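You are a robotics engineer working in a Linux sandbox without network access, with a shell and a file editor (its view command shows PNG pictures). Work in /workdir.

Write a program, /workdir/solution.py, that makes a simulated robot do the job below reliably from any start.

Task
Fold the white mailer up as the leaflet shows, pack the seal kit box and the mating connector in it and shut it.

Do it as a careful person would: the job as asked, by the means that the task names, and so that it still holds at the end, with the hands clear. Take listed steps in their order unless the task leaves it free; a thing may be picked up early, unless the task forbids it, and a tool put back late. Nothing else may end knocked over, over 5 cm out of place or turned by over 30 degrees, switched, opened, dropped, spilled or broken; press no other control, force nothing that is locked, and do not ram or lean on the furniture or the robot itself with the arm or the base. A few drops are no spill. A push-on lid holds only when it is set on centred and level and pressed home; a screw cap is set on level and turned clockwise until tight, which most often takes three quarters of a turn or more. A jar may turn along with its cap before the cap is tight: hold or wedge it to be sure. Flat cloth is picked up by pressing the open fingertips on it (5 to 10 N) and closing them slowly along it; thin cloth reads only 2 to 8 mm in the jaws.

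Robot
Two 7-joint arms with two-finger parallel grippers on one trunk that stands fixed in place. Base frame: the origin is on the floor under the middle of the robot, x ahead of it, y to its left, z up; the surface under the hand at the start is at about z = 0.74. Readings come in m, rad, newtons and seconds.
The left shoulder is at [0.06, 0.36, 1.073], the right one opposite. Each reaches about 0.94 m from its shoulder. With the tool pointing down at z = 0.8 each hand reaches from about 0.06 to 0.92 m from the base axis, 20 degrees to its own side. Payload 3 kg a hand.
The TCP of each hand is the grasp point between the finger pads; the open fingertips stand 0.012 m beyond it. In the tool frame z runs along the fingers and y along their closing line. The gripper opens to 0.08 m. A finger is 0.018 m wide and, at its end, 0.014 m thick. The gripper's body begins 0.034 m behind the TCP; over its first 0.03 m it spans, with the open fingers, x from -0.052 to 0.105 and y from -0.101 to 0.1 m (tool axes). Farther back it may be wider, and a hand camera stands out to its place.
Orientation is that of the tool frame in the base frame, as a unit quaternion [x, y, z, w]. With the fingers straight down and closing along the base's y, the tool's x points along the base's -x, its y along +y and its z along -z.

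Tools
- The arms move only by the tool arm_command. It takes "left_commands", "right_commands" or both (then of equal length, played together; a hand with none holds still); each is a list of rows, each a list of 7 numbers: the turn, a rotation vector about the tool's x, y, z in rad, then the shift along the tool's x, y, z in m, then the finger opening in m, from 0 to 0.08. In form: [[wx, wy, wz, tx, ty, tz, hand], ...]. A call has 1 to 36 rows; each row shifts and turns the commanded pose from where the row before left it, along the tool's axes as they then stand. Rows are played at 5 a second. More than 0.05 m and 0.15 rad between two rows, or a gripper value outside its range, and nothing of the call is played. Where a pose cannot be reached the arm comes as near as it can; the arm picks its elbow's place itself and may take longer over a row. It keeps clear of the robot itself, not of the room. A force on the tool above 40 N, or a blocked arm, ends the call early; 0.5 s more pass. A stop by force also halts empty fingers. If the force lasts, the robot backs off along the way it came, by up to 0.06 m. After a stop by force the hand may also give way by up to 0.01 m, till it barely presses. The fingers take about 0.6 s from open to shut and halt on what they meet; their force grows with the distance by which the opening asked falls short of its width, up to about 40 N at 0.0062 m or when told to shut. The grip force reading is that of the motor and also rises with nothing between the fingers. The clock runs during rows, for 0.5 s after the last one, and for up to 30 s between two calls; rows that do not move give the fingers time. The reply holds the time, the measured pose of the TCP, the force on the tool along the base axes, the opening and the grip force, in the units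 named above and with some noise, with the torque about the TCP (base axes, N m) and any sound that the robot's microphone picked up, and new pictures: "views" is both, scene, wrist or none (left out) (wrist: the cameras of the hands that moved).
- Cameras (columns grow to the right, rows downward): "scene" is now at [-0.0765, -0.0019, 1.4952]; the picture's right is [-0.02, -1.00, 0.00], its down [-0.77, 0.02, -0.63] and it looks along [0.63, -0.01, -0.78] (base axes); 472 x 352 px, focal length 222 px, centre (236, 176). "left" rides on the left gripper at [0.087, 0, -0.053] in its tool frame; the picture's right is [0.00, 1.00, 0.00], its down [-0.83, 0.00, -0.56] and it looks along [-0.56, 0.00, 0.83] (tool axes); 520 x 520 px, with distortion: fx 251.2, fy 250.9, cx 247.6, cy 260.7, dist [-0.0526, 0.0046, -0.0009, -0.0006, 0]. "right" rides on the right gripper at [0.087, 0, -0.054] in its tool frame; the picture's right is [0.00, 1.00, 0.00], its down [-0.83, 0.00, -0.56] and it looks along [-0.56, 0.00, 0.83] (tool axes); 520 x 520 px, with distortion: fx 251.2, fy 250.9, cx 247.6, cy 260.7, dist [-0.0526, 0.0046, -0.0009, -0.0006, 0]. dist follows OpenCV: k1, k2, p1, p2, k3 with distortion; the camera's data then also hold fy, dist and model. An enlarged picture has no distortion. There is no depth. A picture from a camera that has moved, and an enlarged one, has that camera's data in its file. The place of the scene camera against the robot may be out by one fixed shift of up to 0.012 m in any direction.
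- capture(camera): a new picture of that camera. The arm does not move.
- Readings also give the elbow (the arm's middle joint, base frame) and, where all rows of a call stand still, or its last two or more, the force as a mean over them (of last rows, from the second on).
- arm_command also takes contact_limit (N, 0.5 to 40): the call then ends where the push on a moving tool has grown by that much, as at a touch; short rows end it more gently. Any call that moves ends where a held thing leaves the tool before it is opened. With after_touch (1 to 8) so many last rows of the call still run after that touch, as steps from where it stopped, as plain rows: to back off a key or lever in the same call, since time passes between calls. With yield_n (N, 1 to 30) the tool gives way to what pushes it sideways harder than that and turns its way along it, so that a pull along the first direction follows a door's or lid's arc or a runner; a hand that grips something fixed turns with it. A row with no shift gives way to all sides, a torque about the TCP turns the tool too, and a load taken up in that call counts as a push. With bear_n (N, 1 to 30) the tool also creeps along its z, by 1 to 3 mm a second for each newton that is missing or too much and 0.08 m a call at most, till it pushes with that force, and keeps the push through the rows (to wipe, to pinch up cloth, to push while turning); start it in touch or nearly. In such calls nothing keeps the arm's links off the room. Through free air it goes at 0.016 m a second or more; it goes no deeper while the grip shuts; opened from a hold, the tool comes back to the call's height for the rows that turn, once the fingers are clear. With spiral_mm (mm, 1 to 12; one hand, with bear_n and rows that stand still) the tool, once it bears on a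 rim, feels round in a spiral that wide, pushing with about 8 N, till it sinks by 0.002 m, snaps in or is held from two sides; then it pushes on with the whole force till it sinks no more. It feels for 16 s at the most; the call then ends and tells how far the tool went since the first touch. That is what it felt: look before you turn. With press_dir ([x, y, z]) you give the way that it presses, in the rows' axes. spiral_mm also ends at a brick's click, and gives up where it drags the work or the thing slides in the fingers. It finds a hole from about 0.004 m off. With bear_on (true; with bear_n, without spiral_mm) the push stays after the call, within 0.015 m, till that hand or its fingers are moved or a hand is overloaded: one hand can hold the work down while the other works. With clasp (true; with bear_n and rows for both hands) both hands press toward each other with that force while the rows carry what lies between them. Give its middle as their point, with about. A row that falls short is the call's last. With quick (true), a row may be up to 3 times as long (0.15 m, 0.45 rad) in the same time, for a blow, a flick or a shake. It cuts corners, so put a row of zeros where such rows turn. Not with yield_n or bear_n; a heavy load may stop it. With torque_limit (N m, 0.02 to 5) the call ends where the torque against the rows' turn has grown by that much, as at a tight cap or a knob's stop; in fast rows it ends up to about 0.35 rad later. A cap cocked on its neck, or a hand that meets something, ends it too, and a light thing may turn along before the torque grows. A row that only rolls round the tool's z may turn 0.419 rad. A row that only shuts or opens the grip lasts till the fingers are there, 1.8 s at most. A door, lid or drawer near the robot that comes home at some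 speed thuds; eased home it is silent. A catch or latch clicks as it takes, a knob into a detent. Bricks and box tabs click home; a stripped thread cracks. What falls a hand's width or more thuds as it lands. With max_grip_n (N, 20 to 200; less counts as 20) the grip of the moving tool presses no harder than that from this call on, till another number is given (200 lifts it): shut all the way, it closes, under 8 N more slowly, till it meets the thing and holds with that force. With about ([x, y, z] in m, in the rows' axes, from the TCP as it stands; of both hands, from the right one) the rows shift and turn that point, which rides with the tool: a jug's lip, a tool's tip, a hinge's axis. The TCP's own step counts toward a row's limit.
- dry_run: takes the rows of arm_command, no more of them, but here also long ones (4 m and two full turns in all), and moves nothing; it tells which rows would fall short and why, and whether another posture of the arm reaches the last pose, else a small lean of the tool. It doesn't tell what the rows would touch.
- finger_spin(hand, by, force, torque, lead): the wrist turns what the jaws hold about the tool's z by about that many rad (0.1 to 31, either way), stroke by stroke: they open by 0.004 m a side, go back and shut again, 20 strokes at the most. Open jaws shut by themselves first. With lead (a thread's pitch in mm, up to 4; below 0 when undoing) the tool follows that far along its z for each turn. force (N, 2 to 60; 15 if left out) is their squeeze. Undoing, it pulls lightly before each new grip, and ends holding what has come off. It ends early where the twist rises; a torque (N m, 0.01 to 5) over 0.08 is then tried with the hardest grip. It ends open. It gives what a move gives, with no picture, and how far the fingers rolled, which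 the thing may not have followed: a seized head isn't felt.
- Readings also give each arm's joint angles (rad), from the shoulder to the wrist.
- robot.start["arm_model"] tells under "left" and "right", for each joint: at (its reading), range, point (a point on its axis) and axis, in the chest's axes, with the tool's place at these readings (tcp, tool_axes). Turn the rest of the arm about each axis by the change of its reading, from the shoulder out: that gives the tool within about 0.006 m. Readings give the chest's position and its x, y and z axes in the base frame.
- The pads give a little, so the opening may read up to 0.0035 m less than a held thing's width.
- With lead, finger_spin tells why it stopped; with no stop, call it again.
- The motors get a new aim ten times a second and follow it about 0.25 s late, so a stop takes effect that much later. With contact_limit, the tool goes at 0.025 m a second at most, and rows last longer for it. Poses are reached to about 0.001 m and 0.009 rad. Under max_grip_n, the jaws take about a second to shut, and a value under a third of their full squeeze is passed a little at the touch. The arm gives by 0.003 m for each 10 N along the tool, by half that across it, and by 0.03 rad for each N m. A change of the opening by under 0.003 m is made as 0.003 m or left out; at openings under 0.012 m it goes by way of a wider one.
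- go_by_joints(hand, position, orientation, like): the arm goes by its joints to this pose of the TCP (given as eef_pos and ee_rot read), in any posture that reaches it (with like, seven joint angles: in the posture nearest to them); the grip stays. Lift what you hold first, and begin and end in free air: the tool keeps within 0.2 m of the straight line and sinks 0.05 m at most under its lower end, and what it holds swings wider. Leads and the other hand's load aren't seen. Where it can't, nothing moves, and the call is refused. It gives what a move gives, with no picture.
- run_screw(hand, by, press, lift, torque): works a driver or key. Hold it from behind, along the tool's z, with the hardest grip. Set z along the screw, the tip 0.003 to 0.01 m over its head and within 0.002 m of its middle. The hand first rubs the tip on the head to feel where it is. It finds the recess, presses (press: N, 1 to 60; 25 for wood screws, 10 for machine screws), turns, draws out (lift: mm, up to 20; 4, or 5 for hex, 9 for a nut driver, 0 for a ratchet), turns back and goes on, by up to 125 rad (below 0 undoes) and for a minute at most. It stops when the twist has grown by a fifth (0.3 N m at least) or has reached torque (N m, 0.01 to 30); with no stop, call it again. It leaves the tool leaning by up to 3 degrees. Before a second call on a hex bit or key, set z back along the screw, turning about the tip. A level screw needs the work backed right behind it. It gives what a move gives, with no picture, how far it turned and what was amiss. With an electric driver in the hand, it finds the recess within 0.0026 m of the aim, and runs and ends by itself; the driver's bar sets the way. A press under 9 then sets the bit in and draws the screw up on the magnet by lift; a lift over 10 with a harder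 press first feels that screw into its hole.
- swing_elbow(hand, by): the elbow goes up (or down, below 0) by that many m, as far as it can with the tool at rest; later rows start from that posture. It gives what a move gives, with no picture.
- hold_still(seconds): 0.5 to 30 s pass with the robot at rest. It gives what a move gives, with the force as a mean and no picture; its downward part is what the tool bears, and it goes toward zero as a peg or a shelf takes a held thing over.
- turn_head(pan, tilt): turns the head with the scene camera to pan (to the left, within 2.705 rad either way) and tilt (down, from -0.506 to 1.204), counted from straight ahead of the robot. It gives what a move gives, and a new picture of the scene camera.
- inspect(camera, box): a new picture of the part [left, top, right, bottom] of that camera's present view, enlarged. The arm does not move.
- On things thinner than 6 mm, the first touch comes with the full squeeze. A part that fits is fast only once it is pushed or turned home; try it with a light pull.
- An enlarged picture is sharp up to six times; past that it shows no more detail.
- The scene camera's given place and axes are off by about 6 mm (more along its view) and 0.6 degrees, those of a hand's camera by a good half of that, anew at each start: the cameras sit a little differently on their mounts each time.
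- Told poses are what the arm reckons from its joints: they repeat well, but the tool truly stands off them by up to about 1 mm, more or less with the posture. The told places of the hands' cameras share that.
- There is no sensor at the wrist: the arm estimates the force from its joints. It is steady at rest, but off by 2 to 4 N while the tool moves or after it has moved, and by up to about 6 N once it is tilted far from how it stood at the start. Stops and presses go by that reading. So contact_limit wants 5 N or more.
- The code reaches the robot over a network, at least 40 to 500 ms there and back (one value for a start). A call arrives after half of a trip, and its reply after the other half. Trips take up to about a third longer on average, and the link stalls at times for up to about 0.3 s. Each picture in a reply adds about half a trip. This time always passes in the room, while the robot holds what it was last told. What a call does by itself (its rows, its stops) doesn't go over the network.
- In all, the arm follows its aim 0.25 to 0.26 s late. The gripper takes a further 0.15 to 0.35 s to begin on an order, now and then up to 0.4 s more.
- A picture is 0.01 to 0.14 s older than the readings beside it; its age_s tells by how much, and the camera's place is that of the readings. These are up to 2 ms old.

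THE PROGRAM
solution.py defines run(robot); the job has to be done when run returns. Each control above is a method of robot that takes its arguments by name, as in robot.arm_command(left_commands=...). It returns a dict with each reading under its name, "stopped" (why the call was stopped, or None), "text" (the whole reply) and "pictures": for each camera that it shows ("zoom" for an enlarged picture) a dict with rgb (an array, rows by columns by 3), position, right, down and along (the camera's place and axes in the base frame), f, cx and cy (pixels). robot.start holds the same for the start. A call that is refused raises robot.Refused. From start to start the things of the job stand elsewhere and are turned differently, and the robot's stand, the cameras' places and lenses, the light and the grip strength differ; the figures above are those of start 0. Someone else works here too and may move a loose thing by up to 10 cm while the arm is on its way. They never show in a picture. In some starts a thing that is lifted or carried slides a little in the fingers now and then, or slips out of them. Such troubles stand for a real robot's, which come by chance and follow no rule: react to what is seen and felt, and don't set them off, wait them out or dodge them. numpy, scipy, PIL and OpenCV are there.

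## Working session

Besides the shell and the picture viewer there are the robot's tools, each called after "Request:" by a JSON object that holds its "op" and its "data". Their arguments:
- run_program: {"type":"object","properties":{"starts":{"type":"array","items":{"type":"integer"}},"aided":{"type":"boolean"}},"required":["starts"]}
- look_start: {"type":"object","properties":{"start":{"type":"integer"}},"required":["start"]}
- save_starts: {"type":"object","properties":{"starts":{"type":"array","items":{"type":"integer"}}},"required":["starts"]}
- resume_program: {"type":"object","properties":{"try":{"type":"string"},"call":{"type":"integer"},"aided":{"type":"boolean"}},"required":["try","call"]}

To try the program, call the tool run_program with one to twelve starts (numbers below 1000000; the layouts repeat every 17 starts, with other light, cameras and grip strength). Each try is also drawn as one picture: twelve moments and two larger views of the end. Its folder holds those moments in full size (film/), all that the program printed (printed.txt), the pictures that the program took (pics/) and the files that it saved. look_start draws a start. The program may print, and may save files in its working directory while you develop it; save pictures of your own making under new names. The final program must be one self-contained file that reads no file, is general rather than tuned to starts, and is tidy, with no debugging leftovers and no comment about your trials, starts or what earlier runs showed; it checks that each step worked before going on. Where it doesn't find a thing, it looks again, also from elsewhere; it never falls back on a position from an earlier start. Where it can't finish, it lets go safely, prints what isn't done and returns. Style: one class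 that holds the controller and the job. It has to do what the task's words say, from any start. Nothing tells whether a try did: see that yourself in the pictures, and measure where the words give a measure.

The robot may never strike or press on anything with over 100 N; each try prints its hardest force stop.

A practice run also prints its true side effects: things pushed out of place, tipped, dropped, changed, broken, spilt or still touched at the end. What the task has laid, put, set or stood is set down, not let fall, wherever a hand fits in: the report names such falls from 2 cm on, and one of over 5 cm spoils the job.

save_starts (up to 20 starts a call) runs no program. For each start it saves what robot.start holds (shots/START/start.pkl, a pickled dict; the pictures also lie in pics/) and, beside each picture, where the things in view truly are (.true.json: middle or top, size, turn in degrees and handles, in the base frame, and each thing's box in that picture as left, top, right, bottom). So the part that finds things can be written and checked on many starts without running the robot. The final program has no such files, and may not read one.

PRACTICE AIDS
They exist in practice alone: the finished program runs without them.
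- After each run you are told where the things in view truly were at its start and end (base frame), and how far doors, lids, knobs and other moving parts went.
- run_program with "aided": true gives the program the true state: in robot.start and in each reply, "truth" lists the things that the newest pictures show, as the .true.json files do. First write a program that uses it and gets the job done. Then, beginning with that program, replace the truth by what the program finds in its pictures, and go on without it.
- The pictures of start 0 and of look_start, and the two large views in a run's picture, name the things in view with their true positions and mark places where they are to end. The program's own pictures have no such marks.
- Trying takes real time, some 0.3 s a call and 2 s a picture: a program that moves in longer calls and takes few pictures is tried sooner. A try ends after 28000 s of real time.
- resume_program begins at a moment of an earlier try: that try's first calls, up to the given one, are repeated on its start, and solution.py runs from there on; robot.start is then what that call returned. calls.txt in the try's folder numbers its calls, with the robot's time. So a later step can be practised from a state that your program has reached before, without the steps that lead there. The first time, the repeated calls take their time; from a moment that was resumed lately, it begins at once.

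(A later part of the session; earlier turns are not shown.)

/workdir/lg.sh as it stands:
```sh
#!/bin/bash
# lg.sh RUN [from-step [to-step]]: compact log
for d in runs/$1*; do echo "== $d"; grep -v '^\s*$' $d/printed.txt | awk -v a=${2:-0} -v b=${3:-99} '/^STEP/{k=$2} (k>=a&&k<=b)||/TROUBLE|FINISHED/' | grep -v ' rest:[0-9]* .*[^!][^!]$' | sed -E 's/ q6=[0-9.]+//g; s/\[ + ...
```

```bash
cd /workdir && ls runs/060_start10/pics | grep -E '^(2[0-9][0-9]).*png' | head -12 | tr '\n' ' '; echo; W=150 ./lg.sh 060_start0 1 1 | sed -n '17,40p' | sed -E 's/\| off\([^)]*\)//'; W=150 ./lg.sh 060_start1 1 1 | sed -n '3,14p' | sed -E 's/\| off\([^)]*\)//'; W=150 ./lg.sh 060_start1 7 7 | grep -E 'spot|Trouble|lower|let_go'; grep -E 'look[0-9]+ s(9|11)' runs/060_start1[35]/printed.txt | sed -E 's/ +/ /g' | cut -c6-200; W=170 ./lg.sh 060_start16 4 4 | grep -E 'fold_side_wall:8(1[5-9]|2)'
```

```text
200_zoom.png 203_left.png 216_zoom.png 217_zoom.png 220_left.png 227_zoom.png 232_left.png 235_zoom.png 236_zoom.png 239_right.png 241_right.png 247_zoom.png 
 #31 [43] pick:863 r: e=[0 0 0] F=[-3 4 -1] g=54.0 z=200.5 
 #32 [45] hand_views:324 r: e=[0 0 0] F=[-2 2 0] g=54.0 z=85.4 
#33 spot mating connector right [452. -305.7] [4. -2.7 -0.3] (0.75, 0, ([245.5, 100.6]))
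 #34 [46] pick:872 r: e=[0 0 0] F=[-2 1 0] g=54.0 z=32.1 
 #35 [48] pick:873 r: e=[0 0 -1] F=[-4 1 0] g=54.0 z=3.6 q=[0.1 0.4 0. 2.7 -0.1 0.1 0.9] 
 #36 [51] pick:874 r: e=[0 0 0] F=[-3 2 0] g=20.0 z=4.3 q=[0.1 0.4 0. 2.7 -0.1 0.1 0.9] 
 #37 [53] pick:876 r: e=[0 0 -1] F=[-3 1 -1] g=20.0 z=28.9 
 #38 [54] clear_space:599 r: e=[0 0 0] F=[-2 0 -2] g=15.1 z=29.4  !! stopped in row 6 (right hand): the held thing left the tool; 
Trouble in making room: a move ended early (stopped in row 6 (right hand): the held thing left the tool; the commanded pose is now the measured one)
 #40 [57] let_go:887 r: e=[0 0 0] F=[-4 0 -1] g=7.9 z=29.7 
 #41 [59] lift:632 r: e=[0 -1 0] F=[-4 0 -1] g=7.9 z=124.2 
 #42 [62] withdraw:1051 l: e=[0 0 0] F=[1 2 -1] g=79.7 z=361.8 
 #43 [66] withdraw:1051 r: e=[1 -1 0] F=[-3 1 -2] g=38.0 z=294.4 
#45 look4 s1 0.96/392 moved=0.1 at=[516.8 -46.9] -127 off(-0.4,0.3,-0.7) | 
#46 spot seal kit box scene [493.5 418.5] [-2.5 -3.5 4.2] (0.749, 0, ([-360.3, -300.8]))
#47 spot mating connector scene [470.2 -348. ] [7.2 -1. -1.2] (0.75, 0, ([271.3, 139.2]))
 #48 [70] pick:863 r: e=[0 0 0] F=[-4 1 -2] g=54.0 z=200.0 
 #49 [71] hand_views:324 r: e=[0 0 0] F=[-2 1 1] g=54.0 z=85.0 
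#50 spot mating connector right [468.6 -349.7] [5.6 -2.7 0.1] (0.75, 0, ([271.3, 139.2]))
 #51 [73] pick:872 r: e=[0 0 0] F=[-3 0 0] g=54.0 z=32.4 
 #52 [74] pick:873 r: e=[0 0 0] F=[-2 1 2] g=54.0 z=4.6 q=[-0.2 0.4 0.1 2.6 -0.3 0.1 0.7] 
 #53 [79] pick:874 r: e=[0 0 0] F=[-2 1 1] g=0.0 z=4.6 q=[-0.2 0.4 0.1 2.6 -0.3 0.1 0.7] 
 #54 [80] pick:876 r: e=[0 0 0] F=[-1 2 -2] g=0.0 z=29.3 
Trouble in making room: the mating connector is not in the grip
#15 spot seal kit box scene [352.7 231.3] [-0.3 -2.7 1.2] (0.749, 0, ([-298.5, -181.8]))
 #16 [29] pick:863 l: e=[0 0 -1] F=[0 -1 0] g=80.0 z=201.1 
 #17 [31] hand_views:324 l: e=[0 0 0] F=[-1 2 -1] g=80.0 z=87.0 
#18 spot seal kit box left [355.5 232.1] [2.5 -1.9 0.3] (0.749, 0, ([-298.5, -181.8]))
 #19 [33] pick:872 l: e=[0 0 0] F=[0 -1 2] g=80.0 z=33.6 
 #20 [35] pick:873 l: e=[0 1 -1] F=[0 0 0] g=80.0 z=8.2 
 #21 [40] pick:874 l: e=[-1 1 0] F=[0 1 0] g=0.0 z=8.4 
 #22 [42] pick:876 l: e=[0 0 0] F=[2 0 1] g=0.0 z=33.6 
Trouble in making room: the seal kit box is not in the grip
 #24 [46] let_go:887 l: e=[0 0 0] F=[2 0 1] g=8.0 z=33.5 
 #25 [48] lift:632 l: e=[0 0 1] F=[0 0 -1] g=8.0 z=129.3 
 #26 [52] withdraw:1051 l: e=[-1 0 0] F=[-2 0 -2] g=38.1 z=298.7 
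#188 spot mating connector scene [384.6 -420.9] [5.6 1.1 -5.6] (0.75, 0, ([440.7, -119.6]))
#191 spot mating connector right [383.5 -422.3] [4.5 -0.3 -0.7] (0.75, 0, ([440.7, -119.6]))
 #199 [642] lower:883 r: e=[0 1 1] F=[1 0 2] g=20.0 z=23.3 | bw=89 fw=89 off(-0.7,0.3,-0.4)
 #200 [644] let_go:887 r: e=[0 1 0] F=[1 0 2] g=28.0 z=22.6 | bw=89 fw=89 off(-0.7,0.3,-0.4)
#202 spot mating connector right None None (0.753, 0, ([31.6, -7. ]))
Trouble in packing the mating connector: the mating connector is not seen in the mailer
#209 spot mating connector scene [501.8 -12.1] [13.8 -0.1 0.6] (0.753, 0, ([31.6, -7. ]))
#197 spot mating connector scene [974.1 -519.9] [403.1 67.1 79.7] (0.75, 0, ([606.3, 52.1]))
#200 spot mating connector right [977.5 -556.2] [406.5 30.8 84.8] (0.75, 0, ([606.3, 52.1]))
#202 spot mating connector right [977.3 -555.1] [406.3 31.9 85.1] (0.75, 0, ([606.3, 52.1]))
Trouble in packing the mating connector: a move ended early (out of reach)
#208 spot mating connector scene [974.6 -522.6] [403.6 64.4 -89.7] (0.75, 0, ([606.3, 52.1]))
#211 spot mating connector right [977.3 -556. ] [406.3 31. 85.1] (0.75, 0, ([606.3, 52.1]))
#213 spot mating connector right [977.4 -556.6] [406.4 30.4 84.9] (0.75, 0, ([606.3, 52.1]))
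Trouble in packing the mating connector: a move ended early (out of reach)
#220 spot mating connector scene [972.6 -519.4] [401.6 67.6 85.4] (0.75, 0, ([606.2, 52.1]))
#223 spot mating connector right [977.5 -555.1] [406.5 31.9 84.8] (0.75, 0, ([606.2, 52.1]))
#225 spot mating connector right [977.3 -554.5] [406.3 32.5 85. ] (0.75, 0, ([606.2, 52.1]))
Trouble in packing the mating connector: a move ended early (out of reach)
#231 spot mating connector scene [973.8 -523.4] [402.8 63.6 88.9] (0.75, 0, ([606.3, 52.1]))
#234 spot mating connector right [977.3 -555.5] [406.3 31.5 85. ] (0.75, 0, ([606.3, 52.1]))
#236 spot mating connector right [977.3 -555.3] [406.3 31.7 84.9] (0.75, 0, ([606.3, 52.1]))
Trouble in packing the mating connector: a move ended early (out of reach)
#243 spot mating connector scene [974.1 -523.3] [403.1 63.7 87.4] (0.75, 0, ([606.2, 52.1]))
#246 spot mating connector right [977.5 -555.7] [406.5 31.3 84.7] (0.75, 0, ([606.2, 52.1]))
#248 spot mating connector right [977.3 -555.1] [406.3 31.9 85. ] (0.75, 0, ([606.2, 52.1]))
Trouble in packing the mating connector: a move ended early (out of reach)
#192 spot mating connector scene [497. -403.6] [-5. 1.4 -6.2] (0.75, 0, ([424.4, -16.4]))
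#195 spot mating connector right [499. -404.4] [-3. 0.6 -0.4] (0.75, 0, ([424.4, -16.4]))
 #203 [566] lower:883 r: e=[0 1 0] F=[0 -2 0] g=19.9 z=22.8 | bw=89 fw=89 off(-0.6,-0.1,0.2)
 #204 [568] let_go:887 r: e=[0 1 0] F=[0 -2 0] g=28.0 z=22.7 | bw=89 fw=89 off(-0.6,-0.1,0.2)
#206 spot mating connector right [509.6 -9.4] [-10.4 3.6 -7.2] (0.753, 0, ([32.4, 0. ]))
#180 spot mating connector scene [660.5 -402.2] [2.5 -0.2 0.2] (0.75, 0, ([422.9, 135.1]))
#183 spot mating connector right [662.3 -407. ] [4.3 -5. 0.4] (0.75, 0, ([422.9, 135.1]))
 #191 [591] lower:883 r: e=[0 1 0] F=[1 -2 0] g=20.1 z=22.7 | bw=90 fw=89 off(-0.5,-1.5,-0.2)
 #192 [593] let_go:887 r: e=[0 1 0] F=[1 -2 0] g=27.9 z=22.7 | bw=90 fw=89 off(-0.5,-1.5,-0.2)
#194 spot mating connector right [510.2 -7.5] [-1.8 3.5 -11.9] (0.753, 0, ([31.4, -9.6]))
#185 spot mating connector scene [534.8 -465.6] [2.8 1.4 -8.1] (0.75, 0, ([486.2, 13.7]))
#188 spot mating connector right [536.6 -467.1] [4.6 -0.1 -1.4] (0.75, 0, ([486.2, 13.7]))
 #196 [595] lower:883 r: e=[0 0 0] F=[0 2 0] g=20.5 z=22.5 | bw=89 fw=89 off(-1.7,-2.2,0.1) !! stopped in row 13 (right hand): the force on the tool c
 #197 [598] let_go:887 r: e=[0 0 0] F=[0 1 -1] g=28.4 z=22.5 | bw=89 fw=89 off(-1.7,-2.2,0.1)
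#199 spot mating connector right [517.7 -12.2] [5.7 -1.2 -0.3] (0.753, 0, ([30.3, -9.2]))
060_start13/printed.txt:#234 look26 s9* 0.59/191 moved=12.1 at=[533.6 20.9] -90 off(-1.1,-12.6,0.1) wing+=99/nan | bw=89 fw=89 lid=-4 tf=67 w-=98
060_start13/printed.txt:#238 look27 s9 0.80/313 moved=11.7 at=[524.1 22.1] -91 off(-0.6,-1.1,0.0) lid=-3/nan tuck=68/67 | tf=67 w+=97 w-=96
060_start13/printed.txt:#246 look29 s9 0.74/262 moved=0.7 at=[509.4 -0.1] -175 off(0.3,-0.4,0.4) lid=-2/-1 tuck=69/67 | bw=90 fw=90 tf=67 w+=97 w-=96
060_start13/printed.txt:#265 look33 s11 0.78/209 moved=8.6 at=[508.9 5.3] -175 off(0.2,-0.4,-0.0) lid=87/91 tuck=89/88 | bw=91 fw=89 lid=91 tf=88 w+=96 w-=95
060_start15/printed.txt:#222 look27 s9* 0.80/228 moved=1.0 at=[522.4 19.6] -90 off(-0.4,-2.4,-0.3) wing+=100/nan | bw=89 fw=89 tf=67 w-=101
060_start15/printed.txt:#227 look28 s9 0.74/314 moved=2.9 at=[511.9 1.5] -175 off(1.9,-0.7,-0.0) lid=-3/-1 tuck=70/67 | bw=89 fw=90 tf=67 w+=98 w-=97
060_start15/printed.txt:#246 look32 s11 0.79/212 moved=5.3 at=[510.3 3.9] -176 off(1.9,-0.3,-0.3) lid=84/91 tuck=90/88 | bw=91 fw=89 lid=91 tf=88 w+=98
060_start15/printed.txt:#250 look33 s11 0.79/212 moved=0.1 at=[510.2 3.9] -176 off(1.9,-0.3,-0.3) lid=84/91 tuck=90/88 | bw=91 fw=89 lid=91 tf=88 w+=98
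060_start15/printed.txt:#262 look35 s11 0.79/181 moved=0.5 at=[510.5 4.1] -176 off(1.7,-1.0,-0.2) lid=92/91 tuck=88/88 | bw=91 fw=89 lid=91 tf=88 w+=98
 #105 [353] fold_side_wall:815 r: e=[2 0 1] F=[-3 1 2] g=27.1 z=31.4 | bw=78 fw=88 i+=93 t+=64 off(0.0,-0.8,-0.2)
 #106 [356] fold_side_wall:818 r: e=[0 0 1] F=[-4 1 -3] g=8.9 z=34.7 | bw=79 fw=88 i+=120 t+=60 off(1.0,-0.8,-0.2) tilt=1
 #107 [357] fold_side_wall:822 r: e=[0 0 0] F=[-1 0 2] g=29.4 z=25.8 | bw=80 fw=88 i+=116 t+=51 off(-0.4,-0.8,-0.4) !! stopped in row 5 (right hand): the force on the too
 #108 [360] fold_side_wall:822 r: e=[0 0 9] F=[1 -8 21] g=8.9 z=25.2 | bw=80 fw=88 i+=121 t+=59 off(0.0,-1.0,0)
 #109 [362] fold_side_wall:822 r: e=[0 0 9] F=[1 -6 21] g=10.9 z=24.8 | bw=81 fw=88 i+=115 t+=63 off(-0.4,-0.2,-0.4)
 #110 [364] fold_side_wall:822 r: e=[0 0 9] F=[0 -4 22] g=35.6 z=24.3 | bw=81 fw=88 i+=95 t+=68 off(-0.4,-0.2,-0.4)
 #111 [367] fold_side_wall:822 r: e=[0 0 9] F=[1 -5 22] g=9.2 z=24.0 | bw=82 fw=88 i+=109 t+=71 off(-0.4,0.0,-0.1)
 #112 [369] fold_side_wall:822 r: e=[0 0 9] F=[1 -5 22] g=11.2 z=23.9 | bw=82 fw=88 i+=110 t+=69 off(-0.8,0.0,0)
 #113 [371] fold_side_wall:822 r: e=[0 0 9] F=[0 -4 20] g=9.2 z=23.9 | bw=82 fw=88 i+=109 t+=71 off(-0.8,0.0,0)
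 #114 [373] fold_side_wall:822 r: e=[0 0 9] F=[-1 -3 24] g=11.2 z=23.0 | bw=83 fw=88 i+=99 t+=80 off(-0.8,0.0,0) !! heard: click, click
 #115 [376] fold_side_wall:822 r: e=[0 0 9] F=[-1 -2 21] g=11.2 z=22.6 | bw=83 fw=88 i+=95 t+=85 off(-0.8,0.0,0)
 #116 [378] fold_side_wall:822 r: e=[0 0 9] F=[1 -1 20] g=9.2 z=22.1 | bw=87 fw=88 off(-1.0,0.0,0)
 #117 [380] fold_side_wall:822 r: e=[0 0 9] F=[0 -3 24] g=11.6 z=22.1 | bw=88 fw=88 off(-1.0,0.0,0)
 #118 [383] fold_side_wall:825 r: e=[0 0 9] F=[0 2 -1] g=30.4 z=22.3 | bw=88 fw=88 off(-0.4,-0.8,-0.4)
 #119 [386] fold_side_wall:826 r: e=[2 -2 -1] F=[0 2 -2] g=30.4 z=121.8 | bw=88 fw=88 off(-0.5,-1.0,-0.6)
```

```bash
cd /workdir && wc -l src/*.py && cat src/a_head.py src/b_ctl.py
```

```text
  174 src/a_head.py
   89 src/b_ctl.py
  283 src/c_see.py
  536 src/d_job.py
  127 src/y_dev.py
    2 src/z_go.py
    4 src/z_run.py
 1215 total
"""Fold a roll-end mailer, pack the seal kit and the connector, and shut it.

Lengths are in mm and angles in degrees. Folds are planned in the mailer's frame: its origin is on
the table under the middle of the base, y points to the lid and z up. The holding hand works on the
-x side and the folding hand on the +x side; mirroring the frame swaps them.
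"""
import cv2
import numpy as np
from scipy.optimize import least_squares
from scipy.spatial.transform import Rotation

TABLE = 740.0
WORLD = np.eye(4)
MIRROR = np.diag([-1., 1, 1, 1])
SIDE = {'left': 1, 'right': -1}
STIFFNESS = 2.45        # of an arm along its tool, N for each mm
SHOULDER = (60, 360)    # x and y of the left one
MIDDLE = (0, 50, 0)     # middle of the flat blank
REST_JOINTS = [0.05, -0.13, -0.15, 2.58, 0.68, 0.87, -0.59]     # either arm, with its hand out at the side

# Points of the hand, in the tool frame.
TIP = (0, 0, 12)
EDGE = (-9, 0, 12)      # the fingertips' edge away from the camera
NEAR = (9, 0, 12)       # the fingertips' edge on the camera's side
SHUT_TIPS = np.array([(x, y, 0) for x in (-9, 9) for y in (-14.3, 14.3)])
HULL = np.array([(x, y, z) for xs, half, zs in (((-20, 20), 100, (-34, -107)), ((-52,), 15, (-43, -80)), ((108,), 15, (-48, -82)))
                 for x in xs for y in (-half, half) for z in zs], float)

# How far a camera's true mount may be off the told one: three turns and three shifts.
MOUNT_SPREAD = {'scene': (0.6,) * 3 + (10,) * 3, 'left': (0.35,) * 3 + (3,) * 3, 'right': (0.35,) * 3 + (3,) * 3}

# Hand, size, OpenCV hue range, height of the fingertips in the grip, and x of its place in the mailer.
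ITEMS = {
    'seal kit box': dict(hand='left', size=(84, 48, 19), hue=(98, 118), grip=7, slot=-16),
    'mating connector': dict(hand='right', size=(51, 18, 20), hue=(3, 16), grip=4.5, slot=32),
}

# The largest angle that a crease can show, where that is not 116 degrees.
STOPS = {'tip': 24, 'lid': 92, 'tuck': 92}


def sin(degrees):
    return np.sin(np.radians(degrees))


def cos(degrees):
    return np.cos(np.radians(degrees))


def wrap(degrees):
    return (degrees + 180) % 360 - 180


def spin(vector):
    """Rotation matrix of a rotation vector in degrees."""
    return cv2.Rodrigues(np.radians(np.asarray(vector, float)))[0]


def turn(axis, degrees):
    return spin(np.eye(3)['xyz'.index(axis)] * degrees)


def rigid(R=np.eye(3), point=(0, 0, 0)):
    T = np.eye(4)
    T[:3, :3], T[:3, 3] = R, point
    return T


def shift(x, y, z):
    return rigid(point=(x, y, z))


def place(R, point, at=TIP):
    """Pose with orientation R that puts its own point `at` on `point`."""
    return rigid(R, np.asarray(point, float) - R @ np.asarray(at, float))


def about(axis, degrees, point):
    return place(turn(axis, degrees), point, point)


def apply(T, points):
    return np.asarray(points, float) @ T[:3, :3].T + T[:3, 3]


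def yaw_of(T):
    return np.degrees(np.arctan2(-T[0, 1], T[1, 1]))


def tool(camera, lean=0, toward=0):
    """Fingers down with the camera at azimuth `camera`, then the wrist leant toward azimuth `toward`."""
    return turn('z', toward) @ turn('y', lean) @ turn('z', camera - toward) @ np.diag([1., -1, -1])


def lean_and_roll(R, near):
    """An orientation as a lean (rotation vector) and the camera's azimuth closest to `near`."""
    axis = np.cross((0, 0, -1), R[:, 2])
    size = np.linalg.norm(axis)
    lean = axis / max(size, 1e-9) * np.degrees(np.arctan2(size, -R[2, 2]))
    camera = spin(-lean) @ R[:, 0]
    return np.r_[lean, near + wrap(np.degrees(np.arctan2(camera[1], camera[0])) - near)]


def project(view, points):
    seen = (np.asarray(points, float) - view['pose'][:3, 3]) @ view['pose'][:3, :3]
    return view['centre'] + view['f'] * seen[..., :2] / np.maximum(seen[..., 2:], 1)


def sample(image, pixels):
    pixels = np.float32(pixels - 0.5)
    return cv2.remap(image, pixels[..., 0], pixels[..., 1], cv2.INTER_LINEAR)


def blank_panels():
    """The blank: name -> (parent, point on the crease, direction away from the crease, convex outline)."""
    def strip(half, near, far):
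        return [(-half, near), (half, near), (half, far), (-half, far)]

    panels = {
        'base': (None, (0, 0), (0, 1), strip(88.2, -54, 54)),
        'front': ('base', (0, -54), (0, -1), strip(85, -54, -118.5)),
        'back': ('base', (0, 54), (0, 1), strip(85, 54, 119)),
        'lid': ('back', (0, 119), (0, 1), strip(77.3, 119, 223.7)),
        'tuck': ('lid', (0, 223.7), (0, 1), [(-72, 223.7), (72, 223.7), (72, 259), (66, 275), (50, 281.3), (-50, 281.3), (-66, 275), (-72, 259)]),
    }
    ear = np.array([(85, 116.5), (109.5, 114.5), (134.3, 100.3), (134.3, 60), (130, 56.5), (85, 56.5)])
    for mark, side in (('-', -1), ('+', 1)):
        for name, parent, outline in (
                ('front ear', 'front', ear * (1, -1)),
                ('back ear', 'back', ear),
                ('wing', 'lid', [(77.3, 121.5), (86, 123), (95, 127), (110, 139), (120, 151), (131.5, 166.5), (131.5, 197), (77.3, 216.5)]),
                ('outer', 'base', [(88.2, -55.3), (153.3, -55.3), (153.3, 55.3), (88.2, 55.3)]),
                ('top', 'outer' + mark, [(153.3, -53), (160, -53), (160, 53), (153.3, 53)]),
                ('inner', 'top' + mark, [(160, -51.5), (222.3, -48.2), (222.3, 48.2), (160, 51.5)])):
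            panels[name + mark] = (parent, (side * outline[0][0], 0), (side, 0), np.multiply(outline, (side, 1)))
    return {name: (*panel[:3], cv2.convexHull(np.float32(panel[3]))[:, 0]) for name, panel in panels.items()}


def blank_edges():
    """Points along the panels' outlines: panel number, place, outward direction, and whether the card is cut there."""
    outlines = [panel[3] for panel in PANELS.values()]
    found = []
    for number, outline in enumerate(outlines):
        for start, end in zip(outline, np.roll(outline, -1, 0)):
            length = np.linalg.norm(end - start)
            outward = np.array([end[1] - start[1], start[0] - end[0]]) / length
            for along in np.arange(2.5, length - 2, 4):
                point = start + (end - start) * along / length
                cut = all(cv2.pointPolygonTest(other, (point + outward).tolist(), False) < 0 for other in outlines)
                found.append((number, (*point, 0), (*outward, 0), cut))
    return [np.array(column) for column in zip(*found)]


PANELS = blank_panels()
EDGE_PANEL, EDGE_POINT, EDGE_OUT, EDGE_CUT = blank_edges()


def panel_frames(box, folds):
    """For each panel, the transform from the flat blank to where it is with these fold angles.

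    The angle 'tip' raises the base about the back crease while the lid's side lies on the table.
    """
    tip = folds.get('tip', 0)
    frames = {None: box @ shift(0, 0, 1.5) @ about('x', -tip, (0, 54, 0))}
    for name, (parent, (x, y), (u, v), _) in PANELS.items():
        angle = folds.get(name, 0) + tip * (name == 'back')
        frames[name] = frames[parent] @ place(spin(np.array((v, -u, 0)) * angle), (x, y, 0), (x, y, 0))
    return np.array([frames[name] for name in PANELS])


def on_panels(frames, numbers, points):
    return np.einsum('nij,nj->ni', frames[numbers, :3, :3], points) + frames[numbers, :3, 3]


class MailerJob:
    def __init__(self, robot):
        self.robot, self.state = robot, robot.start
        self.aim = {hand: self.measured(hand) for hand in SIDE}
        self.roll = {hand: lean_and_roll(self.aim[hand][:3, :3], 180)[3] for hand in SIDE}
        self.gap = {hand: float(np.clip(self.opening(hand), 0, 80)) for hand in SIDE}
        self.mount = {camera: np.eye(4) for camera in MOUNT_SPREAD}
        self.scene = None
        self.box, self.folds = shift(550, 0, TABLE), {}
        self.edge, self.far = 0, 2000
        self.holder, self.folder = 'left', 'right'
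        self.clicks = 0
        self.load = None

    # ------------------------------------------------------------------ the arms

    def measured(self, hand):
        return rigid(Rotation.from_quat(self.state[hand + '_ee_rot']).as_matrix(), 1000 * np.array(self.state[hand + '_eef_pos']))

    def opening(self, hand):
        return 1000 * self.state[hand + '_opening']

    def world(self, pose, frame=None):
        """A pose in the mailer's frame as a pose in the base frame; a mirrored frame mirrors the hand too."""
        pose = (self.box if frame is None else frame) @ pose
        return pose @ np.diag([1, np.sign(np.linalg.det(pose)), 1, 1])

    def local(self, pose):
        return self.world(pose, np.linalg.inv(self.box))

    def set_holder(self, hand):
        if hand != self.holder:
            self.holder, self.folder = self.folder, self.holder
            self.box = self.box @ MIRROR
            self.folds = {name.translate(str.maketrans('+-', '-+')): angle for name, angle in self.folds.items()}

    def rows(self, paths, speed, rate, frame):
        """Cut the hands' paths into rows of arm_command; the hands pass their waypoints together."""
        rows = {hand: [] for hand in paths}
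        aim, roll, gap = dict(self.aim), dict(self.roll), dict(self.gap)
        for index in range(max(map(len, paths.values()))):
            legs, count = {}, 1
            for hand, path in paths.items():
                way = path[index] if index < len(path) else None
                goal, opening = way if isinstance(way, tuple) else (way, None) if isinstance(way, np.ndarray) else (None, way)
                goal = aim[hand] if goal is None else self.world(goal, frame)
                start = np.r_[aim[hand][:3, 3], lean_and_roll(aim[hand][:3, :3], roll[hand])]
                end = np.r_[goal[:3, 3], lean_and_roll(goal[:3, :3], start[6])]
                if abs(end[6] - start[6]) > 45:
                    end[3:] = lean_and_roll(goal[:3, :3], 180 - 50 * SIDE[hand])
                change = end - start
                seconds = max(np.linalg.norm(change[:3]) / speed, (np.linalg.norm(change[3:6]) + abs(change[6])) / rate)
                count = max(count, int(np.ceil(5 * seconds - 1e-6)))
                legs[hand], roll[hand], gap[hand] = (start, end), end[6], gap[hand] if opening is None else min(opening, 80)
            for hand, (start, end) in legs.items():
                for state in np.linspace(start, end, count + 1)[1:]:
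                    pose = rigid(spin(state[3:6]) @ tool(state[6]), state[:3])
                    if apply(pose, HULL)[:, 2].min() < TABLE - 2:
                        raise RuntimeError('a hand would meet the table')
                    step = np.linalg.inv(aim[hand]) @ pose
                    row = np.r_[Rotation.from_matrix(step[:3, :3]).as_rotvec(), step[:3, 3] / 1000, gap[hand] / 1000]
                    rows[hand].append(row.tolist())
                    aim[hand] = pose
        self.aim, self.roll, self.gap = aim, roll, gap
        return rows

    def move(self, paths, speed=100, rate=40, frame=None, may_stop=False, **options):
        """Play paths, one for each hand named. A waypoint is a pose, an opening, both, or None to wait a row.

        Returns why the move ended early, or None. Unless it may stop, an early end is an error.
        """
        rows = self.rows(paths, speed, rate, frame)
        for first in range(0, max(map(len, rows.values())), 36):
            part = {hand: rows[hand][first:first + 36] for hand in rows}
            self.state = self.robot.arm_command(**{hand + '_commands': part[hand] for hand in part}, **options)
            self.clicks += self.state['text'].count('click')
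            stop = self.state['stopped'] or ('out of reach' if 'out of reach' in self.state['text'] else None)
            if stop:
                self.aim.update({hand: self.measured(hand) for hand in (SIDE if self.state['stopped'] else paths)})
                if may_stop:
                    return stop
                raise RuntimeError(f'a move ended early ({stop})')
        if 'bear_n' in options:
            self.aim.update({hand: self.measured(hand) @ shift(0, 0, options['bear_n'] / STIFFNESS) for hand in paths})
        return None

    def wait(self, seconds):
        self.state = self.robot.hold_still(seconds=seconds)
```

```bash
cd /workdir && cat src/c_see.py
```

```text
    # ------------------------------------------------------------------ pictures

    def view(self, camera, picture):
        """A picture without distortion, with its camera's calibrated pose and the pixels that the arms may hide."""
        rgb, f, centre = np.ascontiguousarray(picture['rgb'], np.uint8), picture['f'], np.array((picture['cx'], picture['cy']))
        if picture.get('dist') is not None:
            lens, pinhole = (np.array([[f, 0, centre[0]], [0, fy, centre[1]], [0, 0, 1]]) for fy in (picture['fy'], f))
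            rgb = cv2.undistort(rgb, lens, np.array(picture['dist'], float), None, pinhole)
        told = rigid(np.array([picture[axis] for axis in ('right', 'down', 'along')]).T, 1000 * np.array(picture['position']))
        view = dict(camera=camera, rgb=rgb, grey=np.float32(rgb.mean(2)), f=f, centre=centre, pose=told @ self.mount[camera])
        view['hidden'] = self.arm_mask(view)
        return view

    def arm_mask(self, view):
        mask = np.zeros(view['grey'].shape, np.uint8)
        eye, along = view['pose'][:3, 3], view['pose'][:3, 2]
        for hand in SIDE:
            pose, joints = self.measured(hand), self.joint_places(hand)
            fingers = [(x, y, z) for x in (-12, 12) for y in (-70, 70) for z in (-34, 14)]
            if view['camera'] == hand:
                for part in (HULL[:8], fingers):
                    cv2.fillConvexPoly(mask, cv2.convexHull(np.int32(np.clip(project(view, apply(pose, part)), -3e3, 3e3))), 1)
                continue
            cv2.fillConvexPoly(mask, cv2.convexHull(np.int32(np.clip(project(view, apply(pose, np.r_[HULL * 1.08, fingers])), -3e3, 3e3))), 1)
            chain = [*joints[[1, 3, 5, 6]], apply(pose, (0, 0, -100))]
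            for start, end, radius in zip(chain, chain[1:], (110, 100, 80, 65)):
                for point in np.linspace(start, end, 12):
                    depth = (point - eye) @ along
                    if depth > radius:
                        cv2.circle(mask, np.int32(project(view, point)).tolist(), int(radius * view['f'] / depth), 1, -1)
        mask[:4] = mask[-4:] = mask[:, :4] = mask[:, -4:] = 1
        return mask

    def joint_places(self, hand):
        model, moved, places = self.robot.start['arm_model'][hand], np.eye(4), []
        change = np.degrees(np.subtract(self.state[hand + '_joint angles'], model['at']))
        for point, axis, angle in zip(1000 * np.array(model['point']), np.array(model['axis']), change):
            places.append(apply(moved, point))
            moved = moved @ place(spin(axis * angle), point, point)
        return np.array(places) @ np.array(self.state['chest axes']) + 1000 * np.array(self.state['chest position'])

    def capture(self, camera):
        picture = self.robot.capture(camera=camera)['pictures'][camera]
        view = self.view(camera, picture)
        if camera == 'scene':
            self.scene = view
        return view

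    def close_up(self, points=None):
        """An enlarged scene picture of these points, or else of the place where the mailer should be."""
        if points is None:
            points = on_panels(panel_frames(self.box, self.folds), EDGE_PANEL, EDGE_POINT)
        pixels, size = project(self.scene, points), np.array(self.scene['grey'].shape[::-1])
        half = size / 2 * np.clip(((np.ptp(pixels, axis=0) + 18) / size).max(), 1 / 6, 1)
        middle = np.clip((pixels.min(0) + pixels.max(0)) / 2, half, size - half)
        box = np.r_[middle - half, middle + half].round().astype(int).tolist()
        return self.view('scene', self.robot.inspect(camera='scene', box=box)['pictures']['zoom'])

    def hand_views(self, poses, **options):
        """Bring hands to these poses in the base frame and take their cameras' pictures."""
        self.move({hand: [pose, None, None] for hand, pose in poses.items()}, 200, frame=WORLD, may_stop=True, **options)
        return [self.capture(hand) for hand in poses]

    # ------------------------------------------------------------------ seeing the mailer

    def outline(self, view, box, folds):
        """The card's edges that should show: panel numbers, points, pixels, and normals from the bright side to the dark."""
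        frames, eye = panel_frames(box, folds), view['pose'][:3, 3]
        inverse = np.linalg.inv(frames)
        eyes = inverse[:, :3, :3] @ eye + inverse[:, :3, 3]
        faces = np.sign(eyes[:, 2:]) * (0, 0, 1.5)
        points = EDGE_POINT + faces[EDGE_PANEL]
        places = on_panels(frames, EDGE_PANEL, points)
        pixels = project(view, places)
        along, outward, across = (project(view, on_panels(frames, EDGE_PANEL, points + step)) - pixels
                                  for step in (np.cross(EDGE_OUT, (0, 0, 1)), EDGE_OUT, -2 * faces[EDGE_PANEL]))
        normals = along[:, ::-1] * (1, -1) / np.maximum(np.linalg.norm(along, axis=1, keepdims=True), 1e-6)
        normals *= np.sign((normals * outward).sum(1, keepdims=True))
        thickness = np.maximum((across * normals).sum(1), 0)
        one_pixel = normals @ view['pose'][:3, :2].T * ((places - eye) @ view['pose'][:3, 2:3]) / view['f']

        def reach(targets):
            """How far rays toward the targets run before they meet each panel; 1 is at the target."""
            hits = np.full((len(PANELS), len(targets)), np.inf)
            for number, (*_, corners) in enumerate(PANELS.values()):
                rays = apply(inverse[number], targets) - eyes[number]
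                far = (faces[number, 2] - eyes[number, 2]) / np.where(rays[:, 2] == 0, 1e-9, rays[:, 2])
                offsets = (eyes[number] + far[:, None] * rays)[:, None, :2] - corners
                sides = np.roll(corners, -1, 0) - corners
                inside = (sides[:, 0] * offsets[..., 1] >= sides[:, 1] * offsets[..., 0]).all(1) & (far > 0)
                hits[number, inside] = far[inside]
            return hits

        within, beyond = places - 3 * one_pixel, places + (thickness[:, None] + 3) * one_pixel
        front, behind = reach(within), reach(beyond)
        ground = eye[0] + (beyond[:, 0] - eye[0]) * (eye[2] - TABLE) / np.maximum(eye[2] - beyond[:, 2], 1)
        shows = (front.argmin(0) == EDGE_PANEL) & np.isfinite(front.min(0))
        on_table, on_card = np.isinf(behind.min(0)), np.isfinite(behind.min(0)) & (behind.min(0) > 0.99)
        light = frames[:, 2, 2] * np.sign(eyes[:, 2])
        light[0] *= not (folds.get('outer+') and folds.get('outer-'))       # four walls shade the base
        lighter = light[EDGE_PANEL] - light[behind.argmin(0)]
        rises = on_card & EDGE_CUT & (lighter < -0.5)
        falls = on_table & (ground < self.far) | on_card & EDGE_CUT & (lighter > 0.5) | EDGE_CUT & (thickness > 1.2) & (behind.min(0) > 1)
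        far_side = rises & (thickness > 0)
        points[far_side], pixels[far_side] = (EDGE_POINT - faces[EDGE_PANEL])[far_side], (pixels + across)[far_side]
        normals[rises] *= -1
        keep = shows & (rises | falls)
        return EDGE_PANEL[keep], points[keep], pixels[keep], normals[keep]

    def steps(self, view, pixels, normals, reach):
        """Per edge point: the offset and the contrast of the best step from bright to dark, and whether it is in sight."""
        offsets = np.arange(-reach - 2, reach + 2.1, 0.5)
        lines = pixels[:, None] + offsets[:, None] * normals[:, None]
        profile = np.mean([sample(view['grey'], lines + aside * normals[:, None, ::-1] * (1, -1)) for aside in range(-3, 4)], 0)
        profile = cv2.GaussianBlur(profile, (5, 1), 1.2)
        drop = profile[:, :-2] - profile[:, 2:]
        best = 3 + (drop * np.exp(-0.5 * (offsets[1:-1] / reach) ** 2))[:, 3:-3].argmax(1)
        rows = np.arange(len(pixels))
        before, peak, after = (drop[rows, best + k] for k in (-1, 0, 1))
        fine = np.clip((after - before) / np.maximum(2 * (2 * peak - before - after), 1e-3), -1, 1)
        bright, dark = (profile[rows[:, None], best[:, None] + side] for side in (np.arange(-3, 1), np.arange(2, 6)))
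        contrast = (bright.max(1) - dark.min(1)) / (profile[rows, best + 1] + 10)
        return offsets[best + 1] + fine / 2, contrast, sample(1 - view['hidden'], lines).all(1)

    def agreement(self, view, box, folds):
        """Per edge point in sight, how well the picture shows it, from 0 to 1."""
        _, _, pixels, normals = self.outline(view, box, folds)
        if not len(pixels):
            return np.zeros(0)
        offsets, contrast, free = self.steps(view, pixels, normals, 3)
        return (np.clip(contrast / 0.2, 0, 1) * np.exp(-0.5 * (offsets / 1.5) ** 2))[free]

    def search(self, view, span, step, turns):
        """Try the mailer's outline all over a square round its last place and keep the best match."""
        grey = np.log(view['grey'] + 10)
        blur = max(1, 0.6 * step * view['f'] / np.linalg.norm(view['pose'][:3, 3] - self.box[:3, 3]))
        grey = cv2.GaussianBlur(grey, (0, 0), blur)
        slopes = [cv2.Sobel(grey, -1, *order) * np.float32(blur * (1 - view['hidden'])) for order in ((1, 0), (0, 1))]
        steps = np.arange(-span, span + 1, step)
        grid = np.stack(np.meshgrid(steps, steps, [0]), -1).reshape(-1, 1, 3)
        best = (-np.inf, self.box)
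        for angle in turns:
            box = about('z', angle, self.box[:3, 3]) @ self.box
            numbers, points, _, normals = self.outline(view, box, self.folds)
            if not len(points):
                continue
            some = np.linspace(0, len(points) - 1, 130).astype(int)
            pixels = project(view, on_panels(panel_frames(box, self.folds), numbers[some], points[some]) + grid)
            score = np.clip(-sum(sample(slope, pixels) * normals[some, k] for k, slope in enumerate(slopes)), -1, 1.2).mean(1)
            if score.max() > best[0]:
                best = (score.max(), shift(*grid[score.argmax(), 0]) @ box)
        self.box = best[1]

    def refine(self, views, creases=(), cameras=(), reaches=(6, 3, 2)):
        """Fit the mailer's pose, the named creases' angles and the named cameras' mounts to the edges in the views."""
        box, folds, poses = self.box, self.folds, [view['pose'] for view in views]
        spread = np.array([20, 20, 10] + [1] * len(creases) + [s for camera in cameras for s in MOUNT_SPREAD[camera]], float)

        def unpack(values):
            mounts = {camera: rigid(spin(error[:3]), error[3:]) for camera, error in zip(cameras, values[3 + len(creases):].reshape(-1, 6))}
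            for view, pose in zip(views, poses):
                view['pose'] = pose @ mounts.get(view['camera'], WORLD)
            angles = {name: folds.get(name, 0) + change for name, change in zip(creases, values[3:])}
            return box @ rigid(turn('z', values[2]), (*values[:2], 0)), {**folds, **angles}, mounts

        def residuals(values, matches):
            frames = panel_frames(*unpack(values)[:2])
            errors = np.concatenate([np.zeros(0)] + [((project(view, on_panels(frames, numbers, points)) - targets) * normals).sum(1)
                                                     for view, numbers, points, targets, normals in matches])
            return np.r_[np.sign(errors) * np.sqrt(np.log1p((errors / 0.7) ** 2)) / 2, values / spread]

        values = np.zeros(len(spread))
        for reach in reaches:
            matches, state = [], unpack(values)[:2]
            for view in views:
                numbers, points, pixels, normals = self.outline(view, *state)
                if len(points):
                    offsets, contrast, free = self.steps(view, pixels, normals, reach)
                    good = free & (contrast > 0.1)
                    matches.append((view, numbers[good], points[good], (pixels + offsets[:, None] * normals)[good], normals[good]))
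            values = least_squares(residuals, values, args=(matches,), x_scale=spread, diff_step=None, max_nfev=25, ftol=1e-4).x
        self.box, self.folds, mounts = unpack(values)
        for camera, mount in mounts.items():
            self.mount[camera] = self.mount[camera] @ mount

    def scan(self, view, crease):
        """Set a crease to the angle that the picture shows best; in doubt, the expected one stands."""
        angles = np.arange(-8, STOPS.get(crease, 116) + 1, 2)
        scores = np.array([(self.agreement(view, self.box, {**self.folds, crease: angle}) - 0.4).sum() for angle in angles])
        self.folds[crease] = angles[np.argmax(scores - 0.1 * np.abs(angles - self.folds.get(crease, 0)))]

    def look(self, *creases):
        """Measure the mailer's pose and the angles of these creases. Returns how far the mailer was from where it was expected."""
        expected, folds = self.box, dict(self.folds)
        for span, turns in ((0, 0), (150, 45), (330, 180)):
            if span:
                self.search(self.capture('scene'), span, 10, range(-turns, turns + 1, 5))
            view = self.close_up()
            self.search(view, 15, 3, (-4, -2, 0, 2, 4))
            self.refine([view])
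            for crease in creases:
                self.scan(view, crease)
            self.refine([view], creases, reaches=(3, 2))
            seen = self.agreement(view, self.box, self.folds)
            if len(seen) > 30 and seen.mean() > 0.56:
                corners = [(x, y, 0) for x in (-88, 88) for y in (-54, 54)]
                return np.linalg.norm(apply(self.box, corners) - apply(expected, corners), axis=1).max()
            self.box, self.folds = expected, dict(folds)
        raise RuntimeError('the mailer is not seen as it should be')

    def look_at_held(self, *creases):
        """Measure creases of the held mailer. The grip tells its pose better than a picture, unless it has slid."""
        box = self.box
        if self.look(*creases) > 8:
            raise RuntimeError('the mailer has slid in the grip')
        self.box = box

    def approach(self, paths, speed):
        """Bring hands close to the mailer and make sure that it is still in its place."""
        self.move(paths, speed)
        seen = self.agreement(self.close_up(), self.box, self.folds)
        if len(seen) > 60 and seen.mean() < 0.33:
            raise RuntimeError('the mailer has been moved')

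    # ------------------------------------------------------------------ seeing the table and the items

    def top_view(self, view, image, height, xs, ys):
        """An image of this view laid out on a level plane, one row for each of xs and one column for each of ys."""
        return sample(image, project(view, np.stack(np.meshgrid(xs, ys, [TABLE + height], indexing='ij'), -1)[:, :, 0]))

    def measure_table(self, view):
        """Find the table's front edge and the foot of what stands behind the blank."""
        middle = apply(self.box, MIDDLE)
        card = np.zeros(view['grey'].shape, np.uint8)
        for frame, (*_, corners) in zip(panel_frames(self.box, self.folds), PANELS.values()):
            cv2.fillConvexPoly(card, np.int32(project(view, apply(frame, np.c_[corners, 0 * corners[:, 0]]))), 1)
        xs, ys = middle[0] + np.arange(-340, 520, 4), np.arange(-520, 521, 4)
        grey = self.top_view(view, view['grey'], 0, xs, ys)
        bare = self.top_view(view, 1 - (cv2.dilate(card, np.ones((5, 5))) | view['hidden']), 0, xs, ys) > 0
        level = np.log(grey + 10)
        change = np.ma.median(np.ma.array(level[4:] - level[:-4], mask=~(bare[4:] & bare[:-4])), axis=1).filled(0)
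        steps = xs[4:][(np.abs(change) > 0.1) & (xs[4:] < middle[0] - 60)]
        self.edge = steps.max() - 12 if len(steps) else middle[0] - 200
        table = np.median(grey[bare & (np.abs(xs - middle[0]) < 120)[:, None]])
        bright = np.uint8(bare & (grey > 0.6 * table + 0.4 * np.median(view['grey'][card > 0])) & (xs > middle[0])[:, None] & (np.abs(ys) < 330))
        _, _, stats, _ = cv2.connectedComponentsWithStats(bright)
        feet = [xs[top] for _, top, _, _, area in stats[1:] if area * 16 > 6000]
        self.far = min(feet, default=middle[0] + 255)

    def spot(self, view, name, height=0):
        """Where an item lies in a view: its middle and the azimuth of its long side, or None."""
        item, found = ITEMS[name], []
        length, width, tall = item['size']
        hue, saturation, value = cv2.split(cv2.cvtColor(view['rgb'], cv2.COLOR_RGB2HSV))
        coloured = np.uint8((hue >= item['hue'][0]) & (hue <= item['hue'][1]) & (saturation > 110) & (value > 25)) * 255
        xs, ys = np.arange(self.edge - 10, self.far + 120, 1.5), np.arange(-760, 760, 1.5)
        mask = np.uint8(self.top_view(view, coloured, height + tall / 2, xs, ys) > 127)
        for contour in cv2.findContours(cv2.morphologyEx(mask, cv2.MORPH_CLOSE, np.ones((7, 7))), cv2.RETR_EXTERNAL, cv2.CHAIN_APPROX_NONE)[0]:
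            blob = cv2.moments(cv2.convexHull(contour))
            share = blob['m00'] * 1.5 ** 2 / (length * width)
            if 0.5 < share < 2:
                middle = np.array((xs[0] + 1.5 * blob['m01'] / blob['m00'], ys[0] + 1.5 * blob['m10'] / blob['m00'], TABLE + height))
                azimuth = np.degrees(np.arctan2(2 * blob['mu11'], blob['mu02'] - blob['mu20'])) / 2
                found.append((abs(np.log(share / 1.15)), middle, azimuth))
        return min(found, key=lambda entry: entry[0])[1:] if found else None

    def find(self, name):
        """Look for an item with the head camera, then with the hands' cameras."""
        side = SIDE[ITEMS[name]['hand']]
        for half in (side, -side):
            found = self.spot(self.close_up([(x, y * half, TABLE) for x in (self.edge, self.far + 60) for y in (-50, 620)]), name)
            if found:
                return found
        for hand, side in SIDE.items():
            for y in (480, 230):
                found = self.spot(*self.hand_views({hand: place(tool(180), (self.edge + 190, y * side, TABLE + 290))}), name)
                if found:
                    break
            self.rest(hand)
            if found:
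                return found
        raise RuntimeError(f'the {name} is not found')
```

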